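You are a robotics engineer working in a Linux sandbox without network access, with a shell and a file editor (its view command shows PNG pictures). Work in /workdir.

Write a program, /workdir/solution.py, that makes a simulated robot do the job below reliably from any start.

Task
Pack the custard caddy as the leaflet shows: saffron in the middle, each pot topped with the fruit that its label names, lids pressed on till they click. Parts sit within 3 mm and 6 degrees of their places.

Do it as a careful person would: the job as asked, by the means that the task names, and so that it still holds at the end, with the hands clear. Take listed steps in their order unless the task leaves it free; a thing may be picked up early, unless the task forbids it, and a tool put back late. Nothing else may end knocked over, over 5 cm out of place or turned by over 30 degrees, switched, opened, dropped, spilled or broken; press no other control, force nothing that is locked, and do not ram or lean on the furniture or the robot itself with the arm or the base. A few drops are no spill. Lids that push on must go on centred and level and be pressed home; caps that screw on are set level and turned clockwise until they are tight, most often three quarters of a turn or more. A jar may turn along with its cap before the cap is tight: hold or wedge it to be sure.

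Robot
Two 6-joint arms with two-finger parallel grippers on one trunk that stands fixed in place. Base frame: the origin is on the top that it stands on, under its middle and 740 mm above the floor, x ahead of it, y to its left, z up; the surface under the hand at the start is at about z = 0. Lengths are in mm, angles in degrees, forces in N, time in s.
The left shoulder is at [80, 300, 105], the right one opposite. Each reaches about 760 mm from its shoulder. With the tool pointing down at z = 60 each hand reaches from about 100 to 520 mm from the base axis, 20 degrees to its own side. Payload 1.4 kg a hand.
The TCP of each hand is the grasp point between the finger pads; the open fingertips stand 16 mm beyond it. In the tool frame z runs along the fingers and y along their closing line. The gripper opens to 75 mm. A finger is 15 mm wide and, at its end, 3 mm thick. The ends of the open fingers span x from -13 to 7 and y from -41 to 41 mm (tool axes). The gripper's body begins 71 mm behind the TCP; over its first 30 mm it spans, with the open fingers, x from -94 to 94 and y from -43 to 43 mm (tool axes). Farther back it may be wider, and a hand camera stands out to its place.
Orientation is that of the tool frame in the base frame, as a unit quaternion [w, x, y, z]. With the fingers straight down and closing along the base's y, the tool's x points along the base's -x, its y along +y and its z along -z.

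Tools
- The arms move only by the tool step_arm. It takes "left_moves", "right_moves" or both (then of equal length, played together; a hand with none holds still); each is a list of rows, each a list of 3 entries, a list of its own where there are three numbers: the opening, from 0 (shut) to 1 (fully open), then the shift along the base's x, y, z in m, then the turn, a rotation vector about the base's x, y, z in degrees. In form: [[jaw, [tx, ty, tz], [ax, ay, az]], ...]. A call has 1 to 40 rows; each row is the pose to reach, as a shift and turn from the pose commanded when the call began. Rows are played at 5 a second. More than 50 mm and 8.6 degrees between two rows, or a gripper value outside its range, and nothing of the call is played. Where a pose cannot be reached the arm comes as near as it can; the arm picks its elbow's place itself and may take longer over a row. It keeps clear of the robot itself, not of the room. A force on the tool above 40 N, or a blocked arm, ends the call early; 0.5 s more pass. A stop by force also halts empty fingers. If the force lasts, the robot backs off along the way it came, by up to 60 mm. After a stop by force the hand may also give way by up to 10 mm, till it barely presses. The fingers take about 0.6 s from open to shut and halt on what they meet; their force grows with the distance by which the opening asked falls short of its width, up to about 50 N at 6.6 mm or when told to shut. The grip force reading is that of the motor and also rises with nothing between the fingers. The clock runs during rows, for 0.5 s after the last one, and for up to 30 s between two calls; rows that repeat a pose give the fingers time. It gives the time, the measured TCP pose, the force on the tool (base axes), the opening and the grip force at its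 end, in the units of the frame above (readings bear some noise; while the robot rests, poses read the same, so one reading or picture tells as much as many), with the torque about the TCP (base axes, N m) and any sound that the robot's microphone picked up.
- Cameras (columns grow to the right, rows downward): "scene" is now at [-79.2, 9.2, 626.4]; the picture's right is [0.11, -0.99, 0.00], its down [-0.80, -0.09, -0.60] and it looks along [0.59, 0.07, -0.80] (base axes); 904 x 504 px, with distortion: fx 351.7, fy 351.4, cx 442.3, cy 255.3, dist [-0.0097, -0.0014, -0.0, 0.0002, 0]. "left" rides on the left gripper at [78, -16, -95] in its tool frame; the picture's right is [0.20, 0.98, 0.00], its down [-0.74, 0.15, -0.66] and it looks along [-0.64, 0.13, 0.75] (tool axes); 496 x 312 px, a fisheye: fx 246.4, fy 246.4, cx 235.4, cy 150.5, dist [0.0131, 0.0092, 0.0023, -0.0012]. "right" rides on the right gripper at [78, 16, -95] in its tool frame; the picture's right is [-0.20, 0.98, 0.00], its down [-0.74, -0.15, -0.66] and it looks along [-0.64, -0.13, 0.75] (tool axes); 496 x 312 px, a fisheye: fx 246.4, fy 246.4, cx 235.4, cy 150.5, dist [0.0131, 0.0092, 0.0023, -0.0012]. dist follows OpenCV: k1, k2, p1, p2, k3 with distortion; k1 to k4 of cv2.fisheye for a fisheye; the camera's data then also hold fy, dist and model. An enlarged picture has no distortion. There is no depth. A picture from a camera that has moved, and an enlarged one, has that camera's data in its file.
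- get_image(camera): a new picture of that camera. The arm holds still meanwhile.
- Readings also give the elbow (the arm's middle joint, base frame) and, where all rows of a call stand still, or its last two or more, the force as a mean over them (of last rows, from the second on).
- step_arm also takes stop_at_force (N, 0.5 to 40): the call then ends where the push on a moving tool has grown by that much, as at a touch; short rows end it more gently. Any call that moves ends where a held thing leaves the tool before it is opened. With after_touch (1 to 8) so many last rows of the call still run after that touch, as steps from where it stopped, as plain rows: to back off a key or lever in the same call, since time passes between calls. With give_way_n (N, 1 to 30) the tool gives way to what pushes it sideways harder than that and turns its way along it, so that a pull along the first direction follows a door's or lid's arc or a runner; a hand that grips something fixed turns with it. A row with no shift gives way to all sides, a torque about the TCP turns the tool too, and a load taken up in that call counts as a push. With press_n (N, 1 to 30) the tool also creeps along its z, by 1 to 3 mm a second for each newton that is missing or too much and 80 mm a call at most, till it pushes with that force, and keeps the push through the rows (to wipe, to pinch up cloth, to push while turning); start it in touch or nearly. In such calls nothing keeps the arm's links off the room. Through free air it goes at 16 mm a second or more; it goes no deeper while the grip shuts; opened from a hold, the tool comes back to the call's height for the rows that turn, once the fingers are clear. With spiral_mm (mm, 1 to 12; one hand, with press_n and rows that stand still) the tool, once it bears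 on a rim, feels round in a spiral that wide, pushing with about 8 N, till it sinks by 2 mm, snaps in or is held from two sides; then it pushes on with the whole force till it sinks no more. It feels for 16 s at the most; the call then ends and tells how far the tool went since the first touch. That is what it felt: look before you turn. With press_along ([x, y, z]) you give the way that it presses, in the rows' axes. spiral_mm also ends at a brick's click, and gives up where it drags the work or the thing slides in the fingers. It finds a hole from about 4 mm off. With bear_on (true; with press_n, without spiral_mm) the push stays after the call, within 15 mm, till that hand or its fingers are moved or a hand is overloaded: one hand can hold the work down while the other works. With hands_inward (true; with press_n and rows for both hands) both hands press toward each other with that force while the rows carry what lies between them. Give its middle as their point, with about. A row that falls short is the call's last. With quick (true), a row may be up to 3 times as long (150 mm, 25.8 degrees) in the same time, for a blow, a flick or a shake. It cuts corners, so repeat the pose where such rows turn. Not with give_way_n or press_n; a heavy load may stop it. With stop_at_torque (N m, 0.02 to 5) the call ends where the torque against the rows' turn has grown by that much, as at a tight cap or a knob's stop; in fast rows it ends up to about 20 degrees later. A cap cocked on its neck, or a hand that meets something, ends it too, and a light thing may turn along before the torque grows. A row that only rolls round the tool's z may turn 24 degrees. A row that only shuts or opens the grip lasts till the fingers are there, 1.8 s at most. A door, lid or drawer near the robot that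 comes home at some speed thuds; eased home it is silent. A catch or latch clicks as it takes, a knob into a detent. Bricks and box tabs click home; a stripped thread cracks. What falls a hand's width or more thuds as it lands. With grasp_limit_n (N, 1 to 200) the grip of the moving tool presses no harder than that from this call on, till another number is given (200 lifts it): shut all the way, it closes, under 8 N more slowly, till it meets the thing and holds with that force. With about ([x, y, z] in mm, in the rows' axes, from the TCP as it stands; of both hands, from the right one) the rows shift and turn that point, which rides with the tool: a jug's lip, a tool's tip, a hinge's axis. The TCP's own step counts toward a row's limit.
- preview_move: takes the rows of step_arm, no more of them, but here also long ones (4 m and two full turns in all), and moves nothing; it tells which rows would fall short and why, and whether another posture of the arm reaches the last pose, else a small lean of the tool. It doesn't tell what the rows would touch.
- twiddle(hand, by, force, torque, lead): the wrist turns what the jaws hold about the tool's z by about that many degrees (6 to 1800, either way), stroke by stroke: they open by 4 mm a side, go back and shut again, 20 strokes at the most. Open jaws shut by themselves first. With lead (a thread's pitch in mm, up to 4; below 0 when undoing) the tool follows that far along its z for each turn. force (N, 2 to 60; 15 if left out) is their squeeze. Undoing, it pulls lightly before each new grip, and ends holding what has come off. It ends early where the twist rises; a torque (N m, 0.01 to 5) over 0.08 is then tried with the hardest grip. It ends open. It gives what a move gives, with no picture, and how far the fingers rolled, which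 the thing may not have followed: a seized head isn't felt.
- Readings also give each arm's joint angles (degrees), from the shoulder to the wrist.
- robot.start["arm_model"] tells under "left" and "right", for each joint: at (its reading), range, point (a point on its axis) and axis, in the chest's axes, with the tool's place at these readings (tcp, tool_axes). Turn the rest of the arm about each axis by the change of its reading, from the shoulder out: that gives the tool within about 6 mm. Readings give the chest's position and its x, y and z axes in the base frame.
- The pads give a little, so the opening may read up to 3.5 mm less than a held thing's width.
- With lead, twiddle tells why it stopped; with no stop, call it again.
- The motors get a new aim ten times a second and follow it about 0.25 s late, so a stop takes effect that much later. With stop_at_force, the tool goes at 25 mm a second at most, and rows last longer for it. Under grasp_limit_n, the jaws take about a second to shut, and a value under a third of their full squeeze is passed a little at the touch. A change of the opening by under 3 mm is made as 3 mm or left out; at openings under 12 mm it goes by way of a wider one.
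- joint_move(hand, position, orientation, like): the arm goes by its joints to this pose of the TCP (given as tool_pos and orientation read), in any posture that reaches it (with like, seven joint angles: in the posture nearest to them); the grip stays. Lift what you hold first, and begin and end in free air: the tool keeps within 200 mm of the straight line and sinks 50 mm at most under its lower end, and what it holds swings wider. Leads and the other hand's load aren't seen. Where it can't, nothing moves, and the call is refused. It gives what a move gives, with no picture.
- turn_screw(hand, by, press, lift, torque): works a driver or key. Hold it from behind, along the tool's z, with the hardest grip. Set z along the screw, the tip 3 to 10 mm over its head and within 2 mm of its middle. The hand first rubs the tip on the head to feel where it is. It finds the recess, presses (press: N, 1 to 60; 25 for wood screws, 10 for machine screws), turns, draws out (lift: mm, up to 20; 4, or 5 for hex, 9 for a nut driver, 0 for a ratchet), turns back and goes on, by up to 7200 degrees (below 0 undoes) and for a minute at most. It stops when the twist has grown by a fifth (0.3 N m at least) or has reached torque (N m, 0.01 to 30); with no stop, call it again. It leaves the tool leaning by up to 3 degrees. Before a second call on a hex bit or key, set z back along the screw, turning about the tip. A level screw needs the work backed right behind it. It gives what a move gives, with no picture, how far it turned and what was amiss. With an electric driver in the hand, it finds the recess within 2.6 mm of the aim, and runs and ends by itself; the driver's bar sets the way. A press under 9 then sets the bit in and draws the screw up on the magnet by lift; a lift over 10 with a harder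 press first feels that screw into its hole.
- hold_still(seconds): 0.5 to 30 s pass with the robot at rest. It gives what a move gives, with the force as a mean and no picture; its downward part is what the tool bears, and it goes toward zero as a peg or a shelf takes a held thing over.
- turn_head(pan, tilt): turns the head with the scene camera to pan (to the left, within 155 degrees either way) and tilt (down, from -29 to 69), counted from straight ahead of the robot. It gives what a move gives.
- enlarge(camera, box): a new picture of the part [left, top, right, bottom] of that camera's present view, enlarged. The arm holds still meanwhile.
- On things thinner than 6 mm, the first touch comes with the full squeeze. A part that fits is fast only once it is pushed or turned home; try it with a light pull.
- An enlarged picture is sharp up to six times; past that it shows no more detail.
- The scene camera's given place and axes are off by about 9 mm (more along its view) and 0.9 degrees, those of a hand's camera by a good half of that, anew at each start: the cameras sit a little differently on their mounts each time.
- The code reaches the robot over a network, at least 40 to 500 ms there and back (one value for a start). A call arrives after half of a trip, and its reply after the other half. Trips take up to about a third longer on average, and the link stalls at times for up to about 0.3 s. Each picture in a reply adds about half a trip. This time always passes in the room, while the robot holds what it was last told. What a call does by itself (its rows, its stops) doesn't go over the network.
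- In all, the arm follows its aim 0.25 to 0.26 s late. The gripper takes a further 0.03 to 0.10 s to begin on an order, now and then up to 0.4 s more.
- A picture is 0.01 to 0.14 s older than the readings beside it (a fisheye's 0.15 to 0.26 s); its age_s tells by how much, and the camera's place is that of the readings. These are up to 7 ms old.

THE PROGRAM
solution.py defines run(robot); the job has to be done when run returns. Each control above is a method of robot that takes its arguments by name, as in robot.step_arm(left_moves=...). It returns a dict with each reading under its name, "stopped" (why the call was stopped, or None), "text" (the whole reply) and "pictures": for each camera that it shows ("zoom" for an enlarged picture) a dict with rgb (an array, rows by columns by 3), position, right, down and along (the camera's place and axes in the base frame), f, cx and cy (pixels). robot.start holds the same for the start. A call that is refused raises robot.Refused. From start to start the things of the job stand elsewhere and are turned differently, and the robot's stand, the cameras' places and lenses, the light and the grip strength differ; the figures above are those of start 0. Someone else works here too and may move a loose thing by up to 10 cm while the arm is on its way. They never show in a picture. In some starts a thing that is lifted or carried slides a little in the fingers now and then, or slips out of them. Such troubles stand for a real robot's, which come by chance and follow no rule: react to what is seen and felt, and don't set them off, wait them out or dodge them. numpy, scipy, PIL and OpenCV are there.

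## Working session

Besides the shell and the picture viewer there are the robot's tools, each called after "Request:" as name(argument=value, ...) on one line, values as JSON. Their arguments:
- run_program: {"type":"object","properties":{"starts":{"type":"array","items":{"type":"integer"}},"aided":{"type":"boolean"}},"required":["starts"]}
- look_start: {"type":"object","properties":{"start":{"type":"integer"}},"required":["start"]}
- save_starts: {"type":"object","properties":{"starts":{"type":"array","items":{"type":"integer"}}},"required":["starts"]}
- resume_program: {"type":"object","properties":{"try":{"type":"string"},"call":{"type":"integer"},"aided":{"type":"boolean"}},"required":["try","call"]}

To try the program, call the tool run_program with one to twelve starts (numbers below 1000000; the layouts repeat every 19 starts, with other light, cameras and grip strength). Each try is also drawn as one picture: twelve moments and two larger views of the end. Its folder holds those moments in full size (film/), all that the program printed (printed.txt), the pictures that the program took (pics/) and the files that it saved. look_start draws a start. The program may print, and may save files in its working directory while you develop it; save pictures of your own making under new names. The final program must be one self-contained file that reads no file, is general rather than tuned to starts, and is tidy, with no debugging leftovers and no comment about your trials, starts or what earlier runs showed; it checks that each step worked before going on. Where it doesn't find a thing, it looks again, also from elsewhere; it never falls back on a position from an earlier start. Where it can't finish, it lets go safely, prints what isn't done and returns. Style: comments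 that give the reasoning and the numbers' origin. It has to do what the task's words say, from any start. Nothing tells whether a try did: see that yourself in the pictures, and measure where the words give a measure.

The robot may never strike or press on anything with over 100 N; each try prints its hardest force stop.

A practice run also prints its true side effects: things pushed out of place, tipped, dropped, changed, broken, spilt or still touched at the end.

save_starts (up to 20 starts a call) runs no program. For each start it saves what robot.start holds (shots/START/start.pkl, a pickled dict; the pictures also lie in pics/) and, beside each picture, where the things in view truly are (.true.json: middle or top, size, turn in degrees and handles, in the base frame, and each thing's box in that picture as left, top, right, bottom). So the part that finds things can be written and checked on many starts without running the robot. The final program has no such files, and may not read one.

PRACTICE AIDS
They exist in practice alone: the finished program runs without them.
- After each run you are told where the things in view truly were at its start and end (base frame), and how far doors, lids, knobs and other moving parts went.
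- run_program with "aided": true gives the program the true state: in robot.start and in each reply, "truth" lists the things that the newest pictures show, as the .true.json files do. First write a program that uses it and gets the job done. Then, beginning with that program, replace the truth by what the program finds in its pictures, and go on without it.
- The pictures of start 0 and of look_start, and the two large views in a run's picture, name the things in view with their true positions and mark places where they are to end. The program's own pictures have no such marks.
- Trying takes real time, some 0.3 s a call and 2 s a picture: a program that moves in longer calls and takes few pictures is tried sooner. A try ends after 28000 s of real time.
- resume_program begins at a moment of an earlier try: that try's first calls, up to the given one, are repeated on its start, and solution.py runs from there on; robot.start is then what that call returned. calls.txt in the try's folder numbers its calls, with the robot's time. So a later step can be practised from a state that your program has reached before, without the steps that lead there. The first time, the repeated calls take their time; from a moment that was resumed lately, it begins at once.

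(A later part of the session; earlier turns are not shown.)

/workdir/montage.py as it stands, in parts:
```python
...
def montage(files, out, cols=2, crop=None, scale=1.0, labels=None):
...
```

```bash
cd /workdir && ls && cat build.sh && wc -l src/*.py && cat src/00_head.py src/10_geometry.py src/20_kinematics.py
```

```text
__pycache__
build.sh
dev
montage.py
pics
runs
shots
solution.py
src
start0
tmp
#!/bin/bash
# ./build.sh [extra files]: solution.py = src/*.py + extras ; also dev/sol.py (no extras) for offline use
cd /workdir; cat src/*.py > dev/sol.py; cat dev/sol.py "$@" > solution.py; python3 -m py_compile solution.py
    7 src/00_head.py
   95 src/10_geometry.py
  136 src/20_kinematics.py
  253 src/30_edges.py
   64 src/40_shapes.py
  555 total
"""Pack the custard caddy."""
import cv2
import numpy as np
from scipy.ndimage import gaussian_filter1d
from scipy.optimize import least_squares
from scipy.spatial.transform import Rotation


# ---------------------------------------------------------------------------
# Geometry. Lengths are in mm and angles in radians; a pose is a 4 x 4 matrix.
# Most helpers also take stacks of poses.
# ---------------------------------------------------------------------------

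DEG = np.pi / 180
X, Y, UP = np.eye(3)


class Trouble(Exception):
    """A step didn't work; the message says which."""


def norm(v):
    return np.linalg.norm(v, axis=-1)


def unit(v):
    return v / (norm(v)[..., None] + 1e-12)


def rot(turn):
    turn = np.asarray(turn, float)
    return Rotation.from_rotvec(turn.reshape(-1, 3)).as_matrix().reshape(turn.shape + (3,))


def rot_about(axis, angle):
    return rot(np.asarray(angle, float)[..., None] * axis)


def turn_of(R):
    return Rotation.from_matrix(R.reshape(-1, 3, 3)).as_rotvec().reshape(R.shape[:-1])


def pose(R=np.eye(3), p=(0, 0, 0)):
    R, p = np.asarray(R, float), np.asarray(p, float)
    T = np.zeros(np.broadcast_shapes(R.shape[:-2], p.shape[:-1]) + (4, 4))
    T[..., :3, :3], T[..., :3, 3], T[..., 3, 3] = R, p, 1
    return T


def inv(T):
    R = np.swapaxes(T[..., :3, :3], -1, -2)
    return pose(R, -(R @ T[..., :3, 3:])[..., 0])


def place_of(T, points):
    """Points (n x 3, or one) of frame T in the frame that T is given in."""
    points = np.asarray(points, float)
    if points.ndim == 1:
        return T[..., :3, :3] @ points + T[..., :3, 3]
    return points @ np.swapaxes(T[..., :3, :3], -1, -2) + T[..., None, :3, 3]


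def shifted(T, shift):
    return pose(T[..., :3, :3], T[..., :3, 3] + shift)


def moved(T, step):
    """T shifted by step[:3] and turned about its own origin by step[3:], in outer axes."""
    return pose(rot(step[..., 3:]) @ T[..., :3, :3], T[..., :3, 3] + step[..., :3])


def step_between(A, B):
    """The step that moves A onto B."""
    turn = turn_of(B[..., :3, :3] @ np.swapaxes(A[..., :3, :3], -1, -2))
    return np.concatenate([B[..., :3, 3] - A[..., :3, 3], turn], -1)


def standing(x, y, z, yaw=0.0):
    return pose(rot_about(UP, yaw), np.stack(np.broadcast_arrays(x, y, z), -1))


def tilt_of(T):
    return np.arccos(np.clip(T[..., 2, 2], -1, 1))


def least_turn(a, b):
    """The smallest rotation that takes direction a to direction b."""
    axis = np.cross(a, b)
    if norm(axis) < 1e-9 and a @ b < 0:
        return rot(np.pi * unit(np.cross(a, X if abs(a[0]) < 0.9 else Y)))
    return rot(unit(axis) * np.arctan2(norm(axis), a @ b))


def tool_axes(heading, lean):
    """Fingers down and closing level, their tips swung by `lean` toward `heading`."""
    return rot_about(UP, heading) @ rot_about(Y, -np.asarray(lean)) @ np.diag([-1.0, 1.0, -1.0])


def grid(*axes):
    """All combinations of the given values, one flat array for each axis."""
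    return [a.ravel() for a in np.meshgrid(*axes, indexing="ij")]


# ---------------------------------------------------------------------------
# Kinematics. The numbers are robot.start["arm_model"] turned to the posture
# with the upper arm upright and the forearm and tool level, counted from the
# foot of the first axis. The dummy third joint is left out.
# ---------------------------------------------------------------------------

FOOT = {"left": np.array([60.0, 300, 0]), "right": np.array([60.0, -300, 0])}
JOINT_AT = np.array([[0, 0, 64], [20, 0, 105], [20, 0, 369], [265, 0, 429],
                     [339.1, 0, 429], [339.1, 0, 429]])
JOINT_AXIS = np.array([UP, Y, Y, Y, UP, X])
TOOL_AT_ZERO = pose([[0, 0, 1], [0, 1, 0], [-1, 0, 0]], [505.4, 0, 385])
WRIST_IN_TOOL = place_of(inv(TOOL_AT_ZERO), JOINT_AT[5])
UPPER_ARM, FOREARM, WRIST_LINK = 264.0, np.hypot(245, 60), 74.1
ELBOW_STRAIGHT = -np.arctan2(245, 60)
# The joints' ranges, less a few degrees for corrections; the elbow stays 14 degrees from straight.
JOINT_LOW = np.array([-140, -80, -62, -84, -80, -112]) * DEG
JOINT_HIGH = np.array([140, 110, 78, 84, 80, 112]) * DEG
# Rough link weights (N) and centres; they only shape the sag, whose size is calibrated.
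LINK_WEIGHT = [0, 14.4, 9.6, 4.6, 3.9, 5.9]
LINK_CENTRE = np.array([[0, 0, 80], [20, 0, 237], [142, 0, 399], [302, 0, 429],
                        [339, 0, 429], [405, 0, 429]])


def link_poses(q):
    """How each of the six links has moved from the zero posture."""
    T, links = np.eye(4), []
    for k in range(6):
        R = rot_about(JOINT_AXIS[k], q[..., k])
        T = T @ pose(R, JOINT_AT[k] - R @ JOINT_AT[k])
        links.append(T)
    return links


def forward(q):
    return link_poses(q)[5] @ TOOL_AT_ZERO


def inverse(T):
    """Joint angles (elbow up) for tool poses. Too far away gives a straight elbow."""
    wrist = place_of(T, WRIST_IN_TOOL)
    yaw = np.arctan2(wrist[..., 1], wrist[..., 0])
    R = rot_about(UP, -yaw) @ T[..., :3, :3] @ TOOL_AT_ZERO[:3, :3].T
    pitch = np.arctan2(-R[..., 2, 0], R[..., 0, 0])
    pitch = np.where(pitch < -np.pi / 2, pitch + 2 * np.pi, pitch)
    out = norm(wrist[..., :2]) - WRIST_LINK * np.cos(pitch) - JOINT_AT[1, 0]
    up = wrist[..., 2] + WRIST_LINK * np.sin(pitch) - JOINT_AT[1, 2]
    bend = np.arccos(np.clip((out ** 2 + up ** 2 - UPPER_ARM ** 2 - FOREARM ** 2)
                             / (2 * UPPER_ARM * FOREARM), -1, 1))
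    shoulder = np.arctan2(out, up) - np.arctan2(FOREARM * np.sin(bend),
                                                UPPER_ARM + FOREARM * np.cos(bend))
    elbow = bend + ELBOW_STRAIGHT
    return np.stack([yaw, shoulder, elbow, pitch - shoulder - elbow,
                     np.arcsin(np.clip(R[..., 1, 0], -1, 1)),
                     np.arctan2(-R[..., 1, 2], R[..., 1, 1])], -1)


def gravity_torques(q):
    """The torque (N m) of the arm's own weight about each joint."""
    links = link_poses(q)
    moment, weight, torques = 0.0, 0.0, []
    for k in range(5, -1, -1):
        moment = moment + LINK_WEIGHT[k] * place_of(links[k], LINK_CENTRE[k])
        weight += LINK_WEIGHT[k]
        lever = moment - weight * place_of(links[k], JOINT_AT[k])
        torques.append(np.sum(np.cross(lever, -UP) * (links[k][..., :3, :3] @ JOINT_AXIS[k]), -1))
    return np.stack(torques[::-1], -1) / 1000


class ArmModel:
    """Turns the motors' readings into the true tool pose, and back.

    The errors are a misplaced camera (6 numbers), the joints' zeros (6), their sag under
    load (6) and a misplaced foot (6). Before any picture each is taken to lie within SPREAD
    of USUAL: the sizes that the robot's description gives, and a sag of some tenths of a
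    degree per N m in the small wrist motors.
    """

    USUAL = np.r_[np.zeros(12), np.array([0, 0.03, 0.05, 0.3, 0.3, 0]) * DEG, np.zeros(6)]
    SPREAD = np.r_[[6.0] * 3, [0.5 * DEG] * 3, np.array([1.5, 0.7, 0.8, 2.5, 1.5, 1.8]) * DEG,
                   np.array([0.01, 0.03, 0.06, 0.15, 0.15, 0.01]) * DEG,
                   [8.0, 8.0, 4.0], np.array([0.6, 0.8, 1.2]) * DEG]

    def __init__(self, side, given_mount, errors=USUAL):
        self.side, self.given_mount, self.errors = side, given_mount, errors
        self.mount = moved(given_mount, errors[:6])
        self.given_foot = pose(p=FOOT[side])
        self.foot = moved(self.given_foot, errors[18:])

    def bend(self, q):
        return self.errors[6:12] + self.errors[12:18] * gravity_torques(q)

    def joints_read(self, reading):
        return inverse(inv(self.given_foot) @ reading)

    def reading_at(self, q):
        return self.given_foot @ forward(q)

    def tool_at(self, q):
        return self.foot @ forward(q + self.bend(q))

    def joints_for(self, tool):
        """The readings of the joints that put the tool truly at this pose."""
        q = inverse(inv(self.foot) @ tool)
        return q - self.bend(q - self.errors[6:12])

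    def slack(self, tool):
        """How far the joints stay from their limits there; negative if out of reach."""
        q = self.joints_for(tool)
        room = np.minimum(q - JOINT_LOW, JOINT_HIGH - q).min(-1)
        bent = inverse(inv(self.foot) @ tool)[..., 2] > ELBOW_STRAIGHT + 10 * DEG
        return np.where(bent, room, -1.0)

    def calibrated(self, sightings, fingers):
        """The model that best explains (joint readings, true camera pose) pairs.

        `fingers` is the Fit of the tool in the camera's picture, if there is one. A pose is
        trusted to 0.5 mm and 0.15 degrees: the rounding of the readings and the joints' play.
        """
        q = np.array([s[0] for s in sightings])
        seen = np.array([s[1] for s in sightings])
        noise = np.r_[[0.5] * 3, [0.15 * DEG] * 3]

        def trial(z):
            return ArmModel(self.side, self.given_mount, self.USUAL + z * self.SPREAD)

        def misfit(z):
            model = trial(z)
            parts = [z, (step_between(seen, model.tool_at(q) @ model.mount) / noise).ravel()]
            if fingers is not None:
                parts.append(fingers.weight @ step_between(fingers.pose, inv(model.mount)))
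            return np.concatenate(parts)

        start = (self.errors - self.USUAL) / self.SPREAD
        return trial(least_squares(misfit, start, loss="soft_l1", f_scale=2.0).x)
```

```bash
cd /workdir && cat src/30_edges.py src/40_shapes.py
```

```text
# ---------------------------------------------------------------------------
# Fitting shapes to pictures. A shape lists samples of the edges that it shows
# to an eye, one a row: the point, the direction along the edge, a direction
# across it, and the change of log(R, G, B) expected on crossing that way.
# Ratios of colour don't depend on the light. The change may be ANY (sign and
# hue unknown), and a change of no hue counts as brightness alone.
# ---------------------------------------------------------------------------

POINT, ALONG, ACROSS, CHANGE = slice(0, 3), slice(3, 6), slice(6, 9), slice(9, 12)


def any_change(size):
    """An edge of about this contrast whose background is unknown."""
    return [size, np.nan, np.nan]


def edge_rows(points, along, across, change):
    return np.hstack([np.broadcast_to(np.asarray(a, float), points.shape)
                      for a in (points, along, across, change)])


def line(a, b, across, count, change):
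    a, b = np.asarray(a, float), np.asarray(b, float)
    share = (np.arange(count)[:, None] + 1) / (count + 1)
    return edge_rows(a + share * (b - a), unit(b - a), across, change)


def rectangle(x0, x1, y0, y1, z, spacing, change):
    nx, ny = max(2, round((x1 - x0) / spacing)), max(2, round((y1 - y0) / spacing))
    return np.vstack([line((x0, y0, z), (x1, y0, z), -Y, nx, change),
                      line((x0, y1, z), (x1, y1, z), Y, nx, change),
                      line((x0, y0, z), (x0, y1, z), -X, ny, change),
                      line((x1, y0, z), (x1, y1, z), X, ny, change)])


def arc(radius, z, change, eye=X, span=(0, 180), count=48, centre=(0, 0)):
    """The part of a level circle that lies `span` degrees either way from the eye's side."""
    angle = (np.arange(count) + 0.5) * 360 / count - 180
    angle = angle[(abs(angle) >= span[0]) & (abs(angle) <= span[1])] * DEG
    angle = angle + np.arctan2(eye[1], eye[0])
    out = np.stack([np.cos(angle), np.sin(angle), 0 * angle], 1)
    return edge_rows(radius * out + [centre[0], centre[1], z], np.cross(UP, out), out, change)


def outline(cloud, eye, count, change):
    """Evenly spaced samples of the silhouette of a convex cloud of points."""
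    rays = (cloud - eye) @ least_turn(UP, unit(cloud.mean(0) - eye))
    flat = rays[:, :2] / rays[:, 2:]
    hull = cv2.convexHull((1000 * flat).astype(np.float32), returnPoints=False)[:, 0]
    a, b = hull, np.roll(hull, -1)
    ends = np.r_[0, np.cumsum(norm(flat[b] - flat[a]))]
    at = (np.arange(count) + 0.5) * ends[-1] / count
    k = np.searchsorted(ends, at) - 1
    along = cloud[b[k]] - cloud[a[k]]
    points = cloud[a[k]] + ((at - ends[k]) / (ends[k + 1] - ends[k]))[:, None] * along
    across = unit(np.cross(along, points - eye))
    across *= np.sign(np.sum(across * (points - cloud.mean(0)), 1))[:, None]
    return edge_rows(points, unit(np.cross(across, points - eye)), across, change)


class View:
    """An enlarged picture (these have no distortion) and the pose of its camera."""

    def __init__(self, picture, camera):
        self.rgb = np.asarray(picture["rgb"])
        self.f, self.centre = picture["f"], np.array([picture["cx"], picture["cy"]])
        self.size = np.array(self.rgb.shape[1::-1])
        self.camera = camera
        self.hidden = np.zeros(self.rgb.shape[:2], np.uint8)
        self._logs = {}

    @property
    def eye(self):
        return self.camera[:3, 3]

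    def log(self, blur):
        """The smoothed picture's logarithm; 10 is added to quieten the grain in the dark."""
        if blur not in self._logs:
            self._logs[blur] = np.log(cv2.GaussianBlur(self.rgb.astype(np.float32), (0, 0), blur) + 10)
        return self._logs[blur]

    def depth(self, points):
        return (points - self.eye) @ self.camera[:3, 2]

    def project(self, points):
        local = (points - self.eye) @ self.camera[:3, :3]
        return self.centre + self.f * local[..., :2] / np.maximum(local[..., 2:], 1.0)

    def ray(self, pixel):
        flat = (np.asarray(pixel, float) - self.centre) / self.f
        return unit(flat @ self.camera[:3, :2].T + self.camera[:3, 2])

    def point_at_height(self, pixel, z):
        ray = self.ray(pixel)
        return self.eye + ray * (z - self.eye[2]) / np.minimum(ray[..., 2:], -1e-3)

    def shows(self, pixels):
        inside = np.all((pixels > 2) & (pixels < self.size - 3), -1)
        at = np.clip(np.rint(pixels), 0, self.size - 1).astype(int)
        return inside & (self.hidden[at[..., 1], at[..., 0]] == 0)

    def paint(self, mask, points, margin=0.0):
        """Fills the silhouette of convex points, widened by `margin` mm, in a mask."""
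        points = points[self.depth(points) > 15]
        if len(points) >= 3:
            hull = cv2.convexHull(np.clip(self.project(points), -9000, 9000).astype(np.int32))
            cv2.fillConvexPoly(mask, hull, 1)
            width = round(2 * margin * self.f / self.depth(points).mean())
            if width > 1:
                cv2.polylines(mask, [hull], True, 1, min(width, 200))
        return mask

    def hide(self, points, margin=0.0):
        self.paint(self.hidden, points, margin)


class Crossings:
    """For one shape in one view: how much of an edge there is along each sample's normal."""

    def __init__(self, shape, T, view, basis, reach):
        rows = shape.edges(place_of(inv(T), view.eye))
        self.expected = len(rows)
        rows = rows[view.shows(view.project(place_of(T, rows[:, POINT])))]
        self.view, self.points = view, rows[:, POINT]
        points = place_of(T, self.points)
        self.pixels = view.project(points)
        along = unit(view.project(points + 0.05 * rows[:, ALONG] @ T[:3, :3].T) - self.pixels)
        across = view.project(points + 0.05 * rows[:, ACROSS] @ T[:3, :3].T) - self.pixels
        self.normal = along @ np.array([[0.0, 1], [-1, 0]])
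        self.normal *= np.sign(np.sum(self.normal * across, 1))[:, None]
        self.slopes = self.slopes_at(T, basis)
        # Sample no finer than the shape's own detail, so that big soft edges look sharp.
        self.pixels_per_mm = view.f / max(view.depth(T[:3, 3]), 40.0)
        self.pitch = float(np.clip(np.round(2 * shape.detail * self.pixels_per_mm) / 2, 1, 4))
        wanted = reach * self.pixels_per_mm if reach else 2.5 * norm(self.slopes).max(initial=0)
        self.half = int(np.clip(wanted / self.pitch, 3, 90))
        self.strength = self.measure(along, rows[:, CHANGE]) if len(rows) else np.zeros((0, 2 * self.half + 1))

    def offsets_at(self, T):
        moved_to = self.view.project(place_of(T, self.points))
        return np.sum((moved_to - self.pixels) * self.normal, -1)

    def slopes_at(self, T, basis):
        return ((self.offsets_at(moved(T, 1e-3 * basis.T)) - self.offsets_at(T)) / 1e-3).T

    def measure(self, along, change):
        steps = np.arange(-self.half - 1, self.half + 2)[:, None] * self.pitch
        colours = 0.0
        for side in (-1.5, 0.0, 1.5):
            at = self.pixels[:, None] + steps * self.normal[:, None] + side * self.pitch * along[:, None]
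            colours = colours + cv2.remap(self.view.log(0.7 * self.pitch), at.astype(np.float32), None,
                                          cv2.INTER_LINEAR, borderMode=cv2.BORDER_REPLICATE) / 3
        jump = colours[:, 2:] - colours[:, :-2]
        free = np.isnan(change[:, 1])
        change = np.nan_to_num(change)
        like = np.einsum("nsc,nc->ns", jump, unit(change))
        unlike = np.sqrt(np.maximum(norm(jump) ** 2 - like ** 2, 0))
        strength = np.where(free[:, None], norm(jump), np.maximum(like - 0.6 * unlike, 0))
        # Blur spreads an edge over some four samples, so one jump holds about half of it.
        return strength / (0.5 * norm(change)[:, None])

    def nearest(self, width):
        """The best edge within about `width` samples of each sample: offset (px) and strength."""
        s, k = self.strength, np.arange(len(self.strength))
        peak = (s[:, 1:-1] >= s[:, :-2]) & (s[:, 1:-1] > s[:, 2:])
        near = np.exp(-0.5 * (np.arange(1 - self.half, self.half) / width) ** 2)
        j = np.argmax(np.tanh(s[:, 1:-1]) * peak * near, 1) + 1
        left, top, right = s[k, j - 1], s[k, j], s[k, j + 1]
        fine = np.clip(0.5 * (left - right) / np.minimum(left - 2 * top + right, -1e-9), -0.5, 0.5)
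        return (j - self.half + fine) * self.pitch, top * peak[k, j - 1]


class Fit:
    """A fitted pose, the share of the edges in view that were found, and the share in view.

    `weight` times a step from the pose gives that step in standard deviations.
    """

    def __init__(self, T, score=0.0, shown=0.0, weight=np.zeros((6, 6))):
        self.pose, self.score, self.shown, self.weight = T, score, shown, weight


def freedom(shift, turn=0.0, axes=np.eye(3), lever=(0, 0, 0)):
    """Columns: the steps of one standard deviation that a fit may make.

    Shifts (mm) and turns (degrees) count along `axes`; the turns are about the point that
    lies at `lever` from the shape's origin.
    """
    shifts = (axes * np.broadcast_to(shift, 3)).T
    turns = (axes * np.broadcast_to(turn, 3) * DEG).T
    steps = np.vstack([np.hstack([shifts, 0 * shifts]),
                       np.hstack([np.cross(lever, turns), turns])])
    return steps[norm(steps) > 0].T


def search(shape, T, views, basis, rng):
    """Random search, coarse to fine, for the step that lays most samples on edges."""
    crossings = [Crossings(shape, T, view, basis, None) for view in views]
    count = basis.shape[1]
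    mean, spread = np.zeros(count), np.eye(count)
    for share in (0.12, 0.08, 0.05, 0.03, 0.02):
        trials = mean + rng.standard_normal((700, count)) @ spread.T
        trials[0] = mean
        total, samples = np.zeros(len(trials)), 1
        for c in crossings:
            blur = max(0.8, share * c.half / 2.5)
            strength = gaussian_filter1d(np.tanh(c.strength ** 2), blur, axis=1) * max(1.0, blur)
            strength[:, [0, -1]] = 0
            at = np.clip(np.rint(trials @ c.slopes.T / c.pitch).astype(int) + c.half, 0, 2 * c.half)
            total += strength[np.arange(len(strength)), at].sum(1)
            samples += len(strength)
        best = trials[np.argsort(0.004 * np.sum(trials ** 2, 1) - total / samples)[:24]]
        mean = best[:5].mean(0)
        spread = np.linalg.cholesky((best - mean).T @ (best - mean) / 20 + 1e-4 * np.eye(count))
    return moved(T, basis @ mean)


def refine(shape, T, views, basis, prior):
    """Gauss-Newton on the nearest edges, in ever narrower windows, held gently to `prior`."""
    unbasis = np.linalg.pinv(basis)
    for width in (4.0, 2.5, 1.5, 1.0, 1.0):
        crossings = [Crossings(shape, T, view, basis, 3 * width * shape.detail + 1e-3) for view in views]
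        found = [c.nearest(width) for c in crossings]
        slopes = np.vstack([c.slopes / c.pitch for c in crossings])
        offset = np.concatenate([f[0] / c.pitch for f, c in zip(found, crossings)])
        trust = np.tanh(np.concatenate([f[1] for f in found]) ** 2)
        drift, z = unbasis @ step_between(prior, T), np.zeros(basis.shape[1])
        for _ in range(4):
            # Neighbouring samples err alike, so each is given an error of a whole sample.
            weights = trust / (1 + ((offset - slopes @ z) / (0.5 * width)) ** 2)
            z = np.linalg.solve(slopes.T @ (weights[:, None] * slopes) + np.eye(len(z)),
                                slopes.T @ (weights * offset) - drift)
        T = moved(T, basis @ z)
    hits = trust * np.exp(-0.5 * (offset - slopes @ z) ** 2)
    values, vectors = np.linalg.eigh(slopes.T @ (weights[:, None] * slopes))
    return Fit(T, hits.sum() / max(len(hits), 12), len(hits) / sum(c.expected for c in crossings),
               (vectors * np.sqrt(np.maximum(values, 0))).T @ unbasis)


def fit(shape, guesses, views, basis, tries=1):
    """The best Fit of a shape in these views, from one or more guesses at its pose."""
    rng, best = np.random.default_rng(0), None
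    for guess in np.reshape(guesses, (-1, 4, 4)):
        for _ in range(tries):
            T = guess
            for share in (1.0, 0.4):
                T = search(shape, T, views, share * basis, rng)
            result = refine(shape, T, views, basis, guess)
            if best is None or result.score * result.shown > best.score * best.shown:
                best = result
    return best


# ---------------------------------------------------------------------------
# The shapes. Sizes and colour changes were measured in enlarged pictures from
# several sides. `detail` (mm) is the step at which a shape's edges are sampled.
# ---------------------------------------------------------------------------

BRIGHTER = np.ones(3)
CADDY_TOP, WELL_FLOOR = 28.7, 9.0
# Each label's well (mm from the middle well) and its ink's colour against the wood.
WELLS = {"apple": (-50, 50), "banana": (50, 50), "strawberry": (-50, -50), "grape": (50, -50)}
INKS = {"apple": (-0.6, -0.25, -0.5), "banana": (0.15, 0.15, -0.4),
        "strawberry": (-0.25, -0.75, -0.65), "grape": (-0.55, -0.75, -0.35)}


class Caddy:
    """Origin: on the table under the middle well; the labels read along x."""

    detail = 0.5

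    def __init__(self, filled=()):
        rows = [rectangle(-100, 100, -105, 100, CADDY_TOP, 12, any_change(0.2))]
        if "tin" not in filled:
            rows.append(arc(18.55, 26.8, 0.25 * BRIGHTER, count=20))
        for name, (x, y) in WELLS.items():
            ink, middle = np.array(INKS[name]), 61 * np.sign(x)
            rows.append(rectangle(middle - 30.85, middle + 30.85, y - 50.85, y - 34.15, 29.2, 6, -ink))
            # The yellow ring differs from the wood in hue alone, which the cameras smear.
            if name != "banana":
                rows.append(arc(33.4, 29, -0.7 * ink, count=28, centre=(x, y)))
                rows.append(arc(31.2, 29, 0.7 * ink, count=28, centre=(x, y)))
            if name not in filled:
                rows.append(arc(28.55, 26.8, 0.25 * BRIGHTER, count=28, centre=(x, y)))
        self.rows = np.vstack(rows)

    def edges(self, eye):
        return self.rows


class Fingers:
    """The dark outline of the fingers as their own camera sees it; origin: the TCP."""

    detail = 0.2
    # x, y beyond half the opening, z
    INNER = np.array([[-45.3, 1.8, -30], [-6.7, -0.1, 14.6], [5, 0.3, 16.4]])
    OUTER = np.array([[6.2, 2.9, 14], [6.15, 4.9, 3], [6.35, 7.5, -12], [7.1, 16.6, -35]])
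    CORNERS = np.array([[-7, 0, 16], [6, 0, 16.5], [6, 3, 16], [-7, 3, 15], [6.4, 7.5, -12],
                        [8, 0, -12], [-30, 0, -12], [-30, 7.5, -12], [-70, 2, -60], [11, 2, -60],
                        [11, 30, -60], [-70, 30, -60]])

    def __init__(self, opening):
        rows, self.solids = [], []
        for side in (-1, 1):
            def placed(points):
                return (points + Y * opening / 2) * [1, side, 1]
            for nodes, counts, across in ((self.INNER, (16, 10), -side), (self.OUTER, (8, 6, 8), side)):
                nodes = placed(nodes)
                rows += [line(a, b, across * Y, n, 0.5 * BRIGHTER)
                         for a, b, n in zip(nodes, nodes[1:], counts)]
            self.solids += [placed(self.CORNERS[:8]), placed(self.CORNERS[4:])]
        self.rows = np.vstack(rows)

    def edges(self, eye):
        return self.rows
```

```bash
cd /workdir && ls dev runs tmp && cat dev/lib0.py dev/t1.py montage.py && cat shots/0/pics/000_scene.true.json 2>/dev/null | head -c 2500; ls shots/0/pics
```

```text
dev:
__pycache__
cad1.py
cad2.py
cad3.py
cal0.py
eng0.py
fing0.py
fing1.py
fing2.py
hough.py
kin0.py
kin1.py
lib0.py
rect.py
sol.py
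t1.py

runs:
002_start0
004_start13
005_start0
006_start0
006_start8
007_start0
008_start0

tmp:
a.png
b.png
cad1.pkl
cad2.pkl
cad2k.pkl
fing.pkl
m0.png
m1.png
m2.png
o1
o2
"""exploration helpers"""
import numpy as np, cv2, pickle, json, time
from scipy.spatial.transform import Rotation as Rot
def rv(v): return Rot.from_rotvec(np.asarray(v,float)).as_matrix()
def logR(R): return Rot.from_matrix(R).as_rotvec()
def T_(R,p):
    T=np.eye(4);T[:3,:3]=R;T[:3,3]=p;return T
def inv(T): return T_(T[:3,:3].T,-T[:3,:3].T@T[:3,3])
def quatR(q): return Rot.from_quat([q[1],q[2],q[3],q[0]]).as_matrix()
DOWN=np.diag([-1.,1,-1])
def tool(p,az=0,lean=0,roll=0):
    """fingers down, leaning outward by lean toward azimuth az, rolled about own z"""
    return T_(rv([0,0,np.radians(az)])@rv([0,-np.radians(lean),0])@DOWN@rv([0,0,np.radians(roll)]),p)
def read(r,s): return T_(quatR(r[s+'_orientation']),r[s+'_tool_pos'])
BASE={'left':np.array([60,300.]),'right':np.array([60,-300.])}
def az_of(s,p): return np.degrees(np.arctan2(p[1]-BASE[s][1],p[0]-BASE[s][0]))
class Cam:
    def __init__(s,d,shape=None):
        s.T=T_(np.c_[d['right'],d['down'],d['along']],d['position'])
        u,_,vt=np.linalg.svd(s.T[:3,:3]);s.T[:3,:3]=u@vt
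        s.f=d['f'];s.fy=d.get('fy',s.f);s.cx=d['cx'];s.cy=d['cy'];s.model=d.get('model');s.dist=np.array(d.get('dist',[0]*5),float)
        s.rgb=d.get('rgb')
    def pix(s,P):
        P=np.asarray(P,float);x=P[...,0];y=P[...,1];z=P[...,2]
        if s.model=='fisheye':
            r=np.hypot(x,y)+1e-12;t=np.arctan2(r,z);k=s.dist;t2=t*t
            g=t*(1+t2*(k[0]+t2*(k[1]+t2*(k[2]+t2*k[3]))))/r;a=x*g;b=y*g
        else:
            a=x/z;b=y/z
            if s.model:
                k=s.dist;r2=a*a+b*b;g=1+r2*(k[0]+r2*(k[1]+r2*k[4]))
                a,b=a*g+2*k[2]*a*b+k[3]*(r2+2*a*a),b*g+k[2]*(r2+2*b*b)+2*k[3]*a*b
        return np.stack([s.cx+s.f*a,s.cy+s.fy*b],-1)
    def proj(s,P,T=None):
        T=s.T if T is None else T
        return s.pix((np.asarray(P,float)-T[:3,3])@T[:3,:3])
    def rayc(s,uv):
        uv=np.asarray(uv,float);a=(uv[...,0]-s.cx)/s.f;b=(uv[...,1]-s.cy)/s.fy
        if s.model=='fisheye':
            d=np.hypot(a,b)+1e-12;t=d.copy();k=s.dist
            for _ in range(8): t2=t*t;t=d/(1+t2*(k[0]+t2*(k[1]+t2*(k[2]+t2*k[3]))))
            return np.stack([np.sin(t)*a/d,np.sin(t)*b/d,np.cos(t)],-1)
        v=np.stack([a,b,np.ones_like(a)],-1)
        if s.model:
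            for _ in range(8):
                e=uv-s.pix(v);v[...,0]+=e[...,0]/s.f;v[...,1]+=e[...,1]/s.fy
        return v/np.linalg.norm(v,axis=-1,keepdims=True)
    def hit(s,uv,z,T=None):
        T=s.T if T is None else T
        d=s.rayc(uv)@T[:3,:3].T
        return T[:3,3]+d*((z-T[2,3])/d[...,2:3])
def loadcam(png):
    d=json.load(open(png[:-4]+'.json'));d['rgb']=cv2.imread(png)[...,::-1];return Cam(d)
class Bot:
    def __init__(s,robot):
        s.robot=robot;s.r=robot.start;s.jaw={'left':1,'right':1};s.log=[]
        s.cmd={h:read(s.r,h) for h in s.jaw}
    def rows(s,h,T,step=40,ang=7,jaw=None,hold=0):
        C=s.cmd[h];d=T[:3,3]-C[:3,3];w=logR(T[:3,:3]@C[:3,:3].T)
        n=max(1,int(np.ceil(max(np.linalg.norm(d)/step,np.degrees(np.linalg.norm(w))/ang))))
        if jaw is not None: s.jaw[h]=jaw
        return [[float(s.jaw[h]),list(d*k/1000),list(np.degrees(w)*k)] for k in list(np.arange(1,n+1)/n)+[1]*hold]
    def go(s,h,T,step=40,ang=7,jaw=None,hold=0,**kw):
        s.r=s.robot.step_arm(**{h+'_moves':s.rows(h,T,step,ang,jaw,hold)},**kw);s.cmd[h]=T.copy()
        s.log.append(('go',h,T.copy(),{k:v for k,v in s.r.items() if k!='pictures'}))
        if s.r['stopped']: print('STOP',s.r['stopped'])
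        return s.r
    def err(s,h,T):
        A=read(s.r,h);return (A[:3,3]-T[:3,3]).round(1),np.degrees(logR(A[:3,:3]@T[:3,:3].T)).round(1)
    def pic(s,cam,box=None,tag=None):
        r=s.robot.get_image(camera=cam) if box is None else s.robot.enlarge(camera=cam,box=[float(b) for b in box])
        p=r['pictures'][cam if box is None else 'zoom']
        s.log.append(('pic',cam,box,tag,p,{k:v for k,v in s.r.items() if k!='pictures'},r.get('truth')))
        return Cam(p)
    def save(s): pickle.dump((s.robot.start,s.log),open('log.pkl','wb'))
from sol import *
import pickle,time
V=pickle.load(open('/workdir/tmp/cad2.pkl','rb'))
def campose(p):
    u,_,vt=np.linalg.svd(np.c_[p['right'],p['down'],p['along']]);return pose(u@vt,p['position'])
def reading(r,h):
    w,x,y,z=r[h+'_orientation'];return pose(Rotation.from_quat([x,y,z,w]).as_matrix(),r[h+'_tool_pos'])
for s in (0,8):
  st=pickle.load(open(f'/workdir/shots/{s}/start.pkl','rb'))
  for h in ('left','right'):
    M=inv(reading(st,h))@campose(st['pictures'][h]);m=ArmModel(h,M);D=[v for v in V if v[0]==s and v[1]==h];S=[];o=[];t0=time.time()
    for k,v in enumerate(D[:12]):
        q=m.joints_read(campose(v[2])@inv(M));view=View(v[2],m.tool_at(q)@m.mount)
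        wide=k<2
        f=fit(Caddy(),v[5],[view],freedom(8 if wide else 3,3 if wide else .8,lever=view.eye-v[5][:3,3]),tries=3 if wide else 1)
        cam=v[5]@inv(f.pose)@view.camera;S.append((q,cam))
        e=step_between(v[5]@inv(v[4]),cam);p=step_between(view.camera,cam)
        o.append('%.2f/%.2f|%.1f/%.1f'%(f.score,norm(e[:3]),norm(p[:3]),norm(p[3:])/DEG))
        m=m.calibrated(S,None)
    print(s,h,round(time.time()-t0,1),' '.join(o))
    T=m.tool_at(q);print(np.abs(m.joints_for(T)-q).max()/DEG, m.mount[:3,3].round(1))
st,log=pickle.load(open('/workdir/runs/008_start0/log.pkl','rb'));P=[l for l in log if l[0]=='pic']
for i in (0,9):
    h=P[i][1];M=inv(reading(st,h))@campose(st['pictures'][h]);view=View(P[i][4],np.eye(4));T=inv(M)
    f=fit(Fingers(75),T,[view],freedom(6,.5,lever=-T[:3,3]),tries=4);print(f.score,f.shown,inv(f.pose)[:3,3].round(1))
import sys, cv2, numpy as np
def montage(files, out, cols=2, crop=None, scale=1.0, labels=None):
    ims=[]
    for i,f in enumerate(files):
        im=cv2.imread(f) if isinstance(f,str) else f.copy()
        if crop: im=im[crop[1]:crop[3],crop[0]:crop[2]]
        if scale!=1: im=cv2.resize(im,None,fx=scale,fy=scale,interpolation=cv2.INTER_CUBIC)
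        im=np.ascontiguousarray(im)
        if labels: cv2.putText(im,str(labels[i]),(5,18),0,0.55,(0,255,0),2)
        ims.append(im)
    h=max(i.shape[0] for i in ims); w=max(i.shape[1] for i in ims)
    rows=(len(ims)+cols-1)//cols
    M=np.zeros((rows*h,cols*w,3),np.uint8)
    for i,im in enumerate(ims):
        M[i//cols*h:i//cols*h+im.shape[0], i%cols*w:i%cols*w+im.shape[1]]=im
    cv2.imwrite(out,M)
{"time_s": 0.0, "things": [{"name": "custard caddy", "centre": [363.0, 12.0, 15.0], "size": [200.0, 205.0, 29.0], "yaw": -98.0, "tilt": 0, "foot_top_z": [0.0, 29.0], "box": [402, 208, 518, 311]}, {"name": "saffron tin", "centre": [507.0, 365.0, 24.0], "size": [36.0, 36.0, 39.0], "yaw": 95.0, "tilt": 20, "foot_top_z": [-1.0, 49.0], "box": [313, 181, 332, 203]}, {"name": "custard pot", "centre": [252.0, 399.0, 37.0], "size": [56.0, 56.0, 53.0], "yaw": -126.0, "tilt": 0, "foot_top_z": [10.0, 63.0], "box": [265, 258, 282, 293]}, {"name": "custard pot", "centre": [318.0, 271.0, 37.0], "size": [56.0, 56.0, 53.0], "yaw": 90.0, "tilt": 0, "foot_top_z": [10.0, 63.0], "box": [319, 237, 352, 273]}, {"name": "custard pot", "centre": [428.0, 454.0, 27.0], "size": [56.0, 56.0, 53.0], "yaw": 8.0, "tilt": 0, "foot_top_z": [0.0, 53.0], "box": [262, 196, 290, 228]}, {"name": "custard pot", "centre": [418.0, 271.0, 37.0], "size": [56.0, 56.0, 53.0], "yaw": 90.0, "tilt": 0, "foot_top_z": [10.0, 63.0], "box": [335, 203, 364, 236]}, {"name": "ripe strawberry", "centre": [203.0, -130.0, 14.0], "size": [31.0, 31.0, 29.0], "yaw": 112.0, "tilt": 0, "foot_top_z": [0.0, 29.0], "box": [525, 323, 543, 342]}, {"name": "seedless grape", "centre": [500.0, -259.0, 11.0], "size": [25.0, 22.0, 22.0], "yaw": -29.0, "tilt": 0, "foot_top_z": [0.0, 22.0], "box": [580, 215, 591, 225]}, {"name": "apple piece",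 "centre": [344.0, -179.0, 21.0], "size": [36.0, 24.0, 22.0], "yaw": 54.0, "tilt": 0, "foot_top_z": [10.0, 32.0], "box": [546, 263, 566, 280]}, {"name": "banana slice", "centre": [239.0, 218.0, 14.0], "size": [29.0, 29.0, 16.0], "yaw": 165.0, "tilt": 33, "foot_top_z": [-2.0, 30.0], "box": [344, 289, 361, 305]}, {"name": "dome lid", "centre": [345.0, -267.0, 32.0], "size": [59.0, 59.0, 43.0], "yaw": -3.0, "tilt": 0, "foot_top_z": [10.0, 53.0], "box": [584, 256, 620, 289]}, {"name": "dome lid", "centre": [298.0, -455.0, 22.0], "size": [59.0, 59.0, 43.0], "yaw": 41.0, "tilt": 0, "foot_top_z": [0.0, 43.0], "box": [682, 288, 702, 315]}, {"name": "dome lid", "centre": [418.0, -261.0, 32.0], "size": [59.0, 59.0, 43.0], "yaw": 89.0, "tilt": 0, "foot_top_z": [10.0, 53.0], "box": [577, 228, 611, 260]}, {"name": "dome lid", "centre": [420.0, -441.0, 22.0], "size": [59.0, 59.0, 43.0], "yaw": 89.0, "tilt": 0, "foot_top_z": [0.0, 43.0], "box": [660, 238, 697, 270]}, {"name": "pot board", "centre": [368.0, 275.0, 5.0], "size": [260.0, 240.0, 10.0], "yaw": -90.0, "tilt": 0, "foot_top_z": [0.0, 10.0], "box": 000_left.json
000_left.png
000_left.true.json
000_right.json
000_right.png
000_right.true.json
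000_scene.json
000_scene.png
000_scene.true.json
```

View /workdir/start0/pics/000_scene.png

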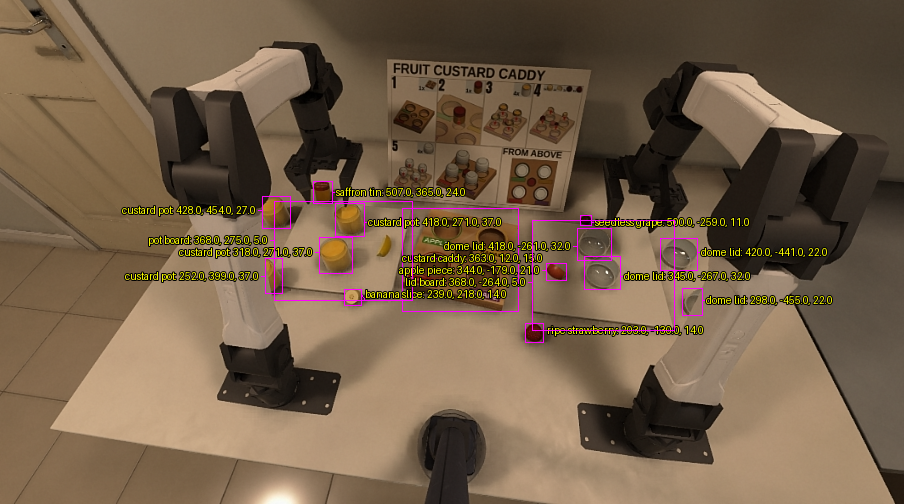

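```bash
cd /workdir && ls runs/002_start0/pics | head -40; ls runs/008_start0; cat runs/008_start0/calls.txt | head -20
```

```text
000_left.json
000_left.png
000_right.json
000_right.png
000_scene.json
000_scene.png
001_zoom.json
001_zoom.png
002_zoom.json
002_zoom.png
003_zoom.json
003_zoom.png
004_zoom.json
004_zoom.png
005_zoom.json
005_zoom.png
006_zoom.json
006_zoom.png
007_zoom.json
007_zoom.png
008_zoom.json
008_zoom.png
009_zoom.json
009_zoom.png
010_zoom.json
010_zoom.png
calls.txt
film
film.png
log.pkl
pics
printed.txt
solution.py
1 1.2 s step_arm
2 4.0 s step_arm
3 4.1 s enlarge
4 4.3 s enlarge
5 4.4 s enlarge
6 6.1 s step_arm
7 6.2 s enlarge
8 7.9 s step_arm
9 8.0 s enlarge
10 8.2 s enlarge
11 8.4 s enlarge
12 10.1 s step_arm
13 10.2 s enlarge
14 11.9 s step_arm
15 12.0 s enlarge
16 14.2 s step_arm
17 15.6 s step_arm
18 18.4 s step_arm
19 18.5 s enlarge
20 18.7 s enlarge
```

```bash
cd /workdir && python3 -c "
from montage import montage
montage([f'runs/002_start0/pics/{i:03d}_zoom.png' for i in range(1,7)],'tmp/m0.png',2,scale=0.9,labels=list(range(1,7)))"
```

```text
(no output)
```

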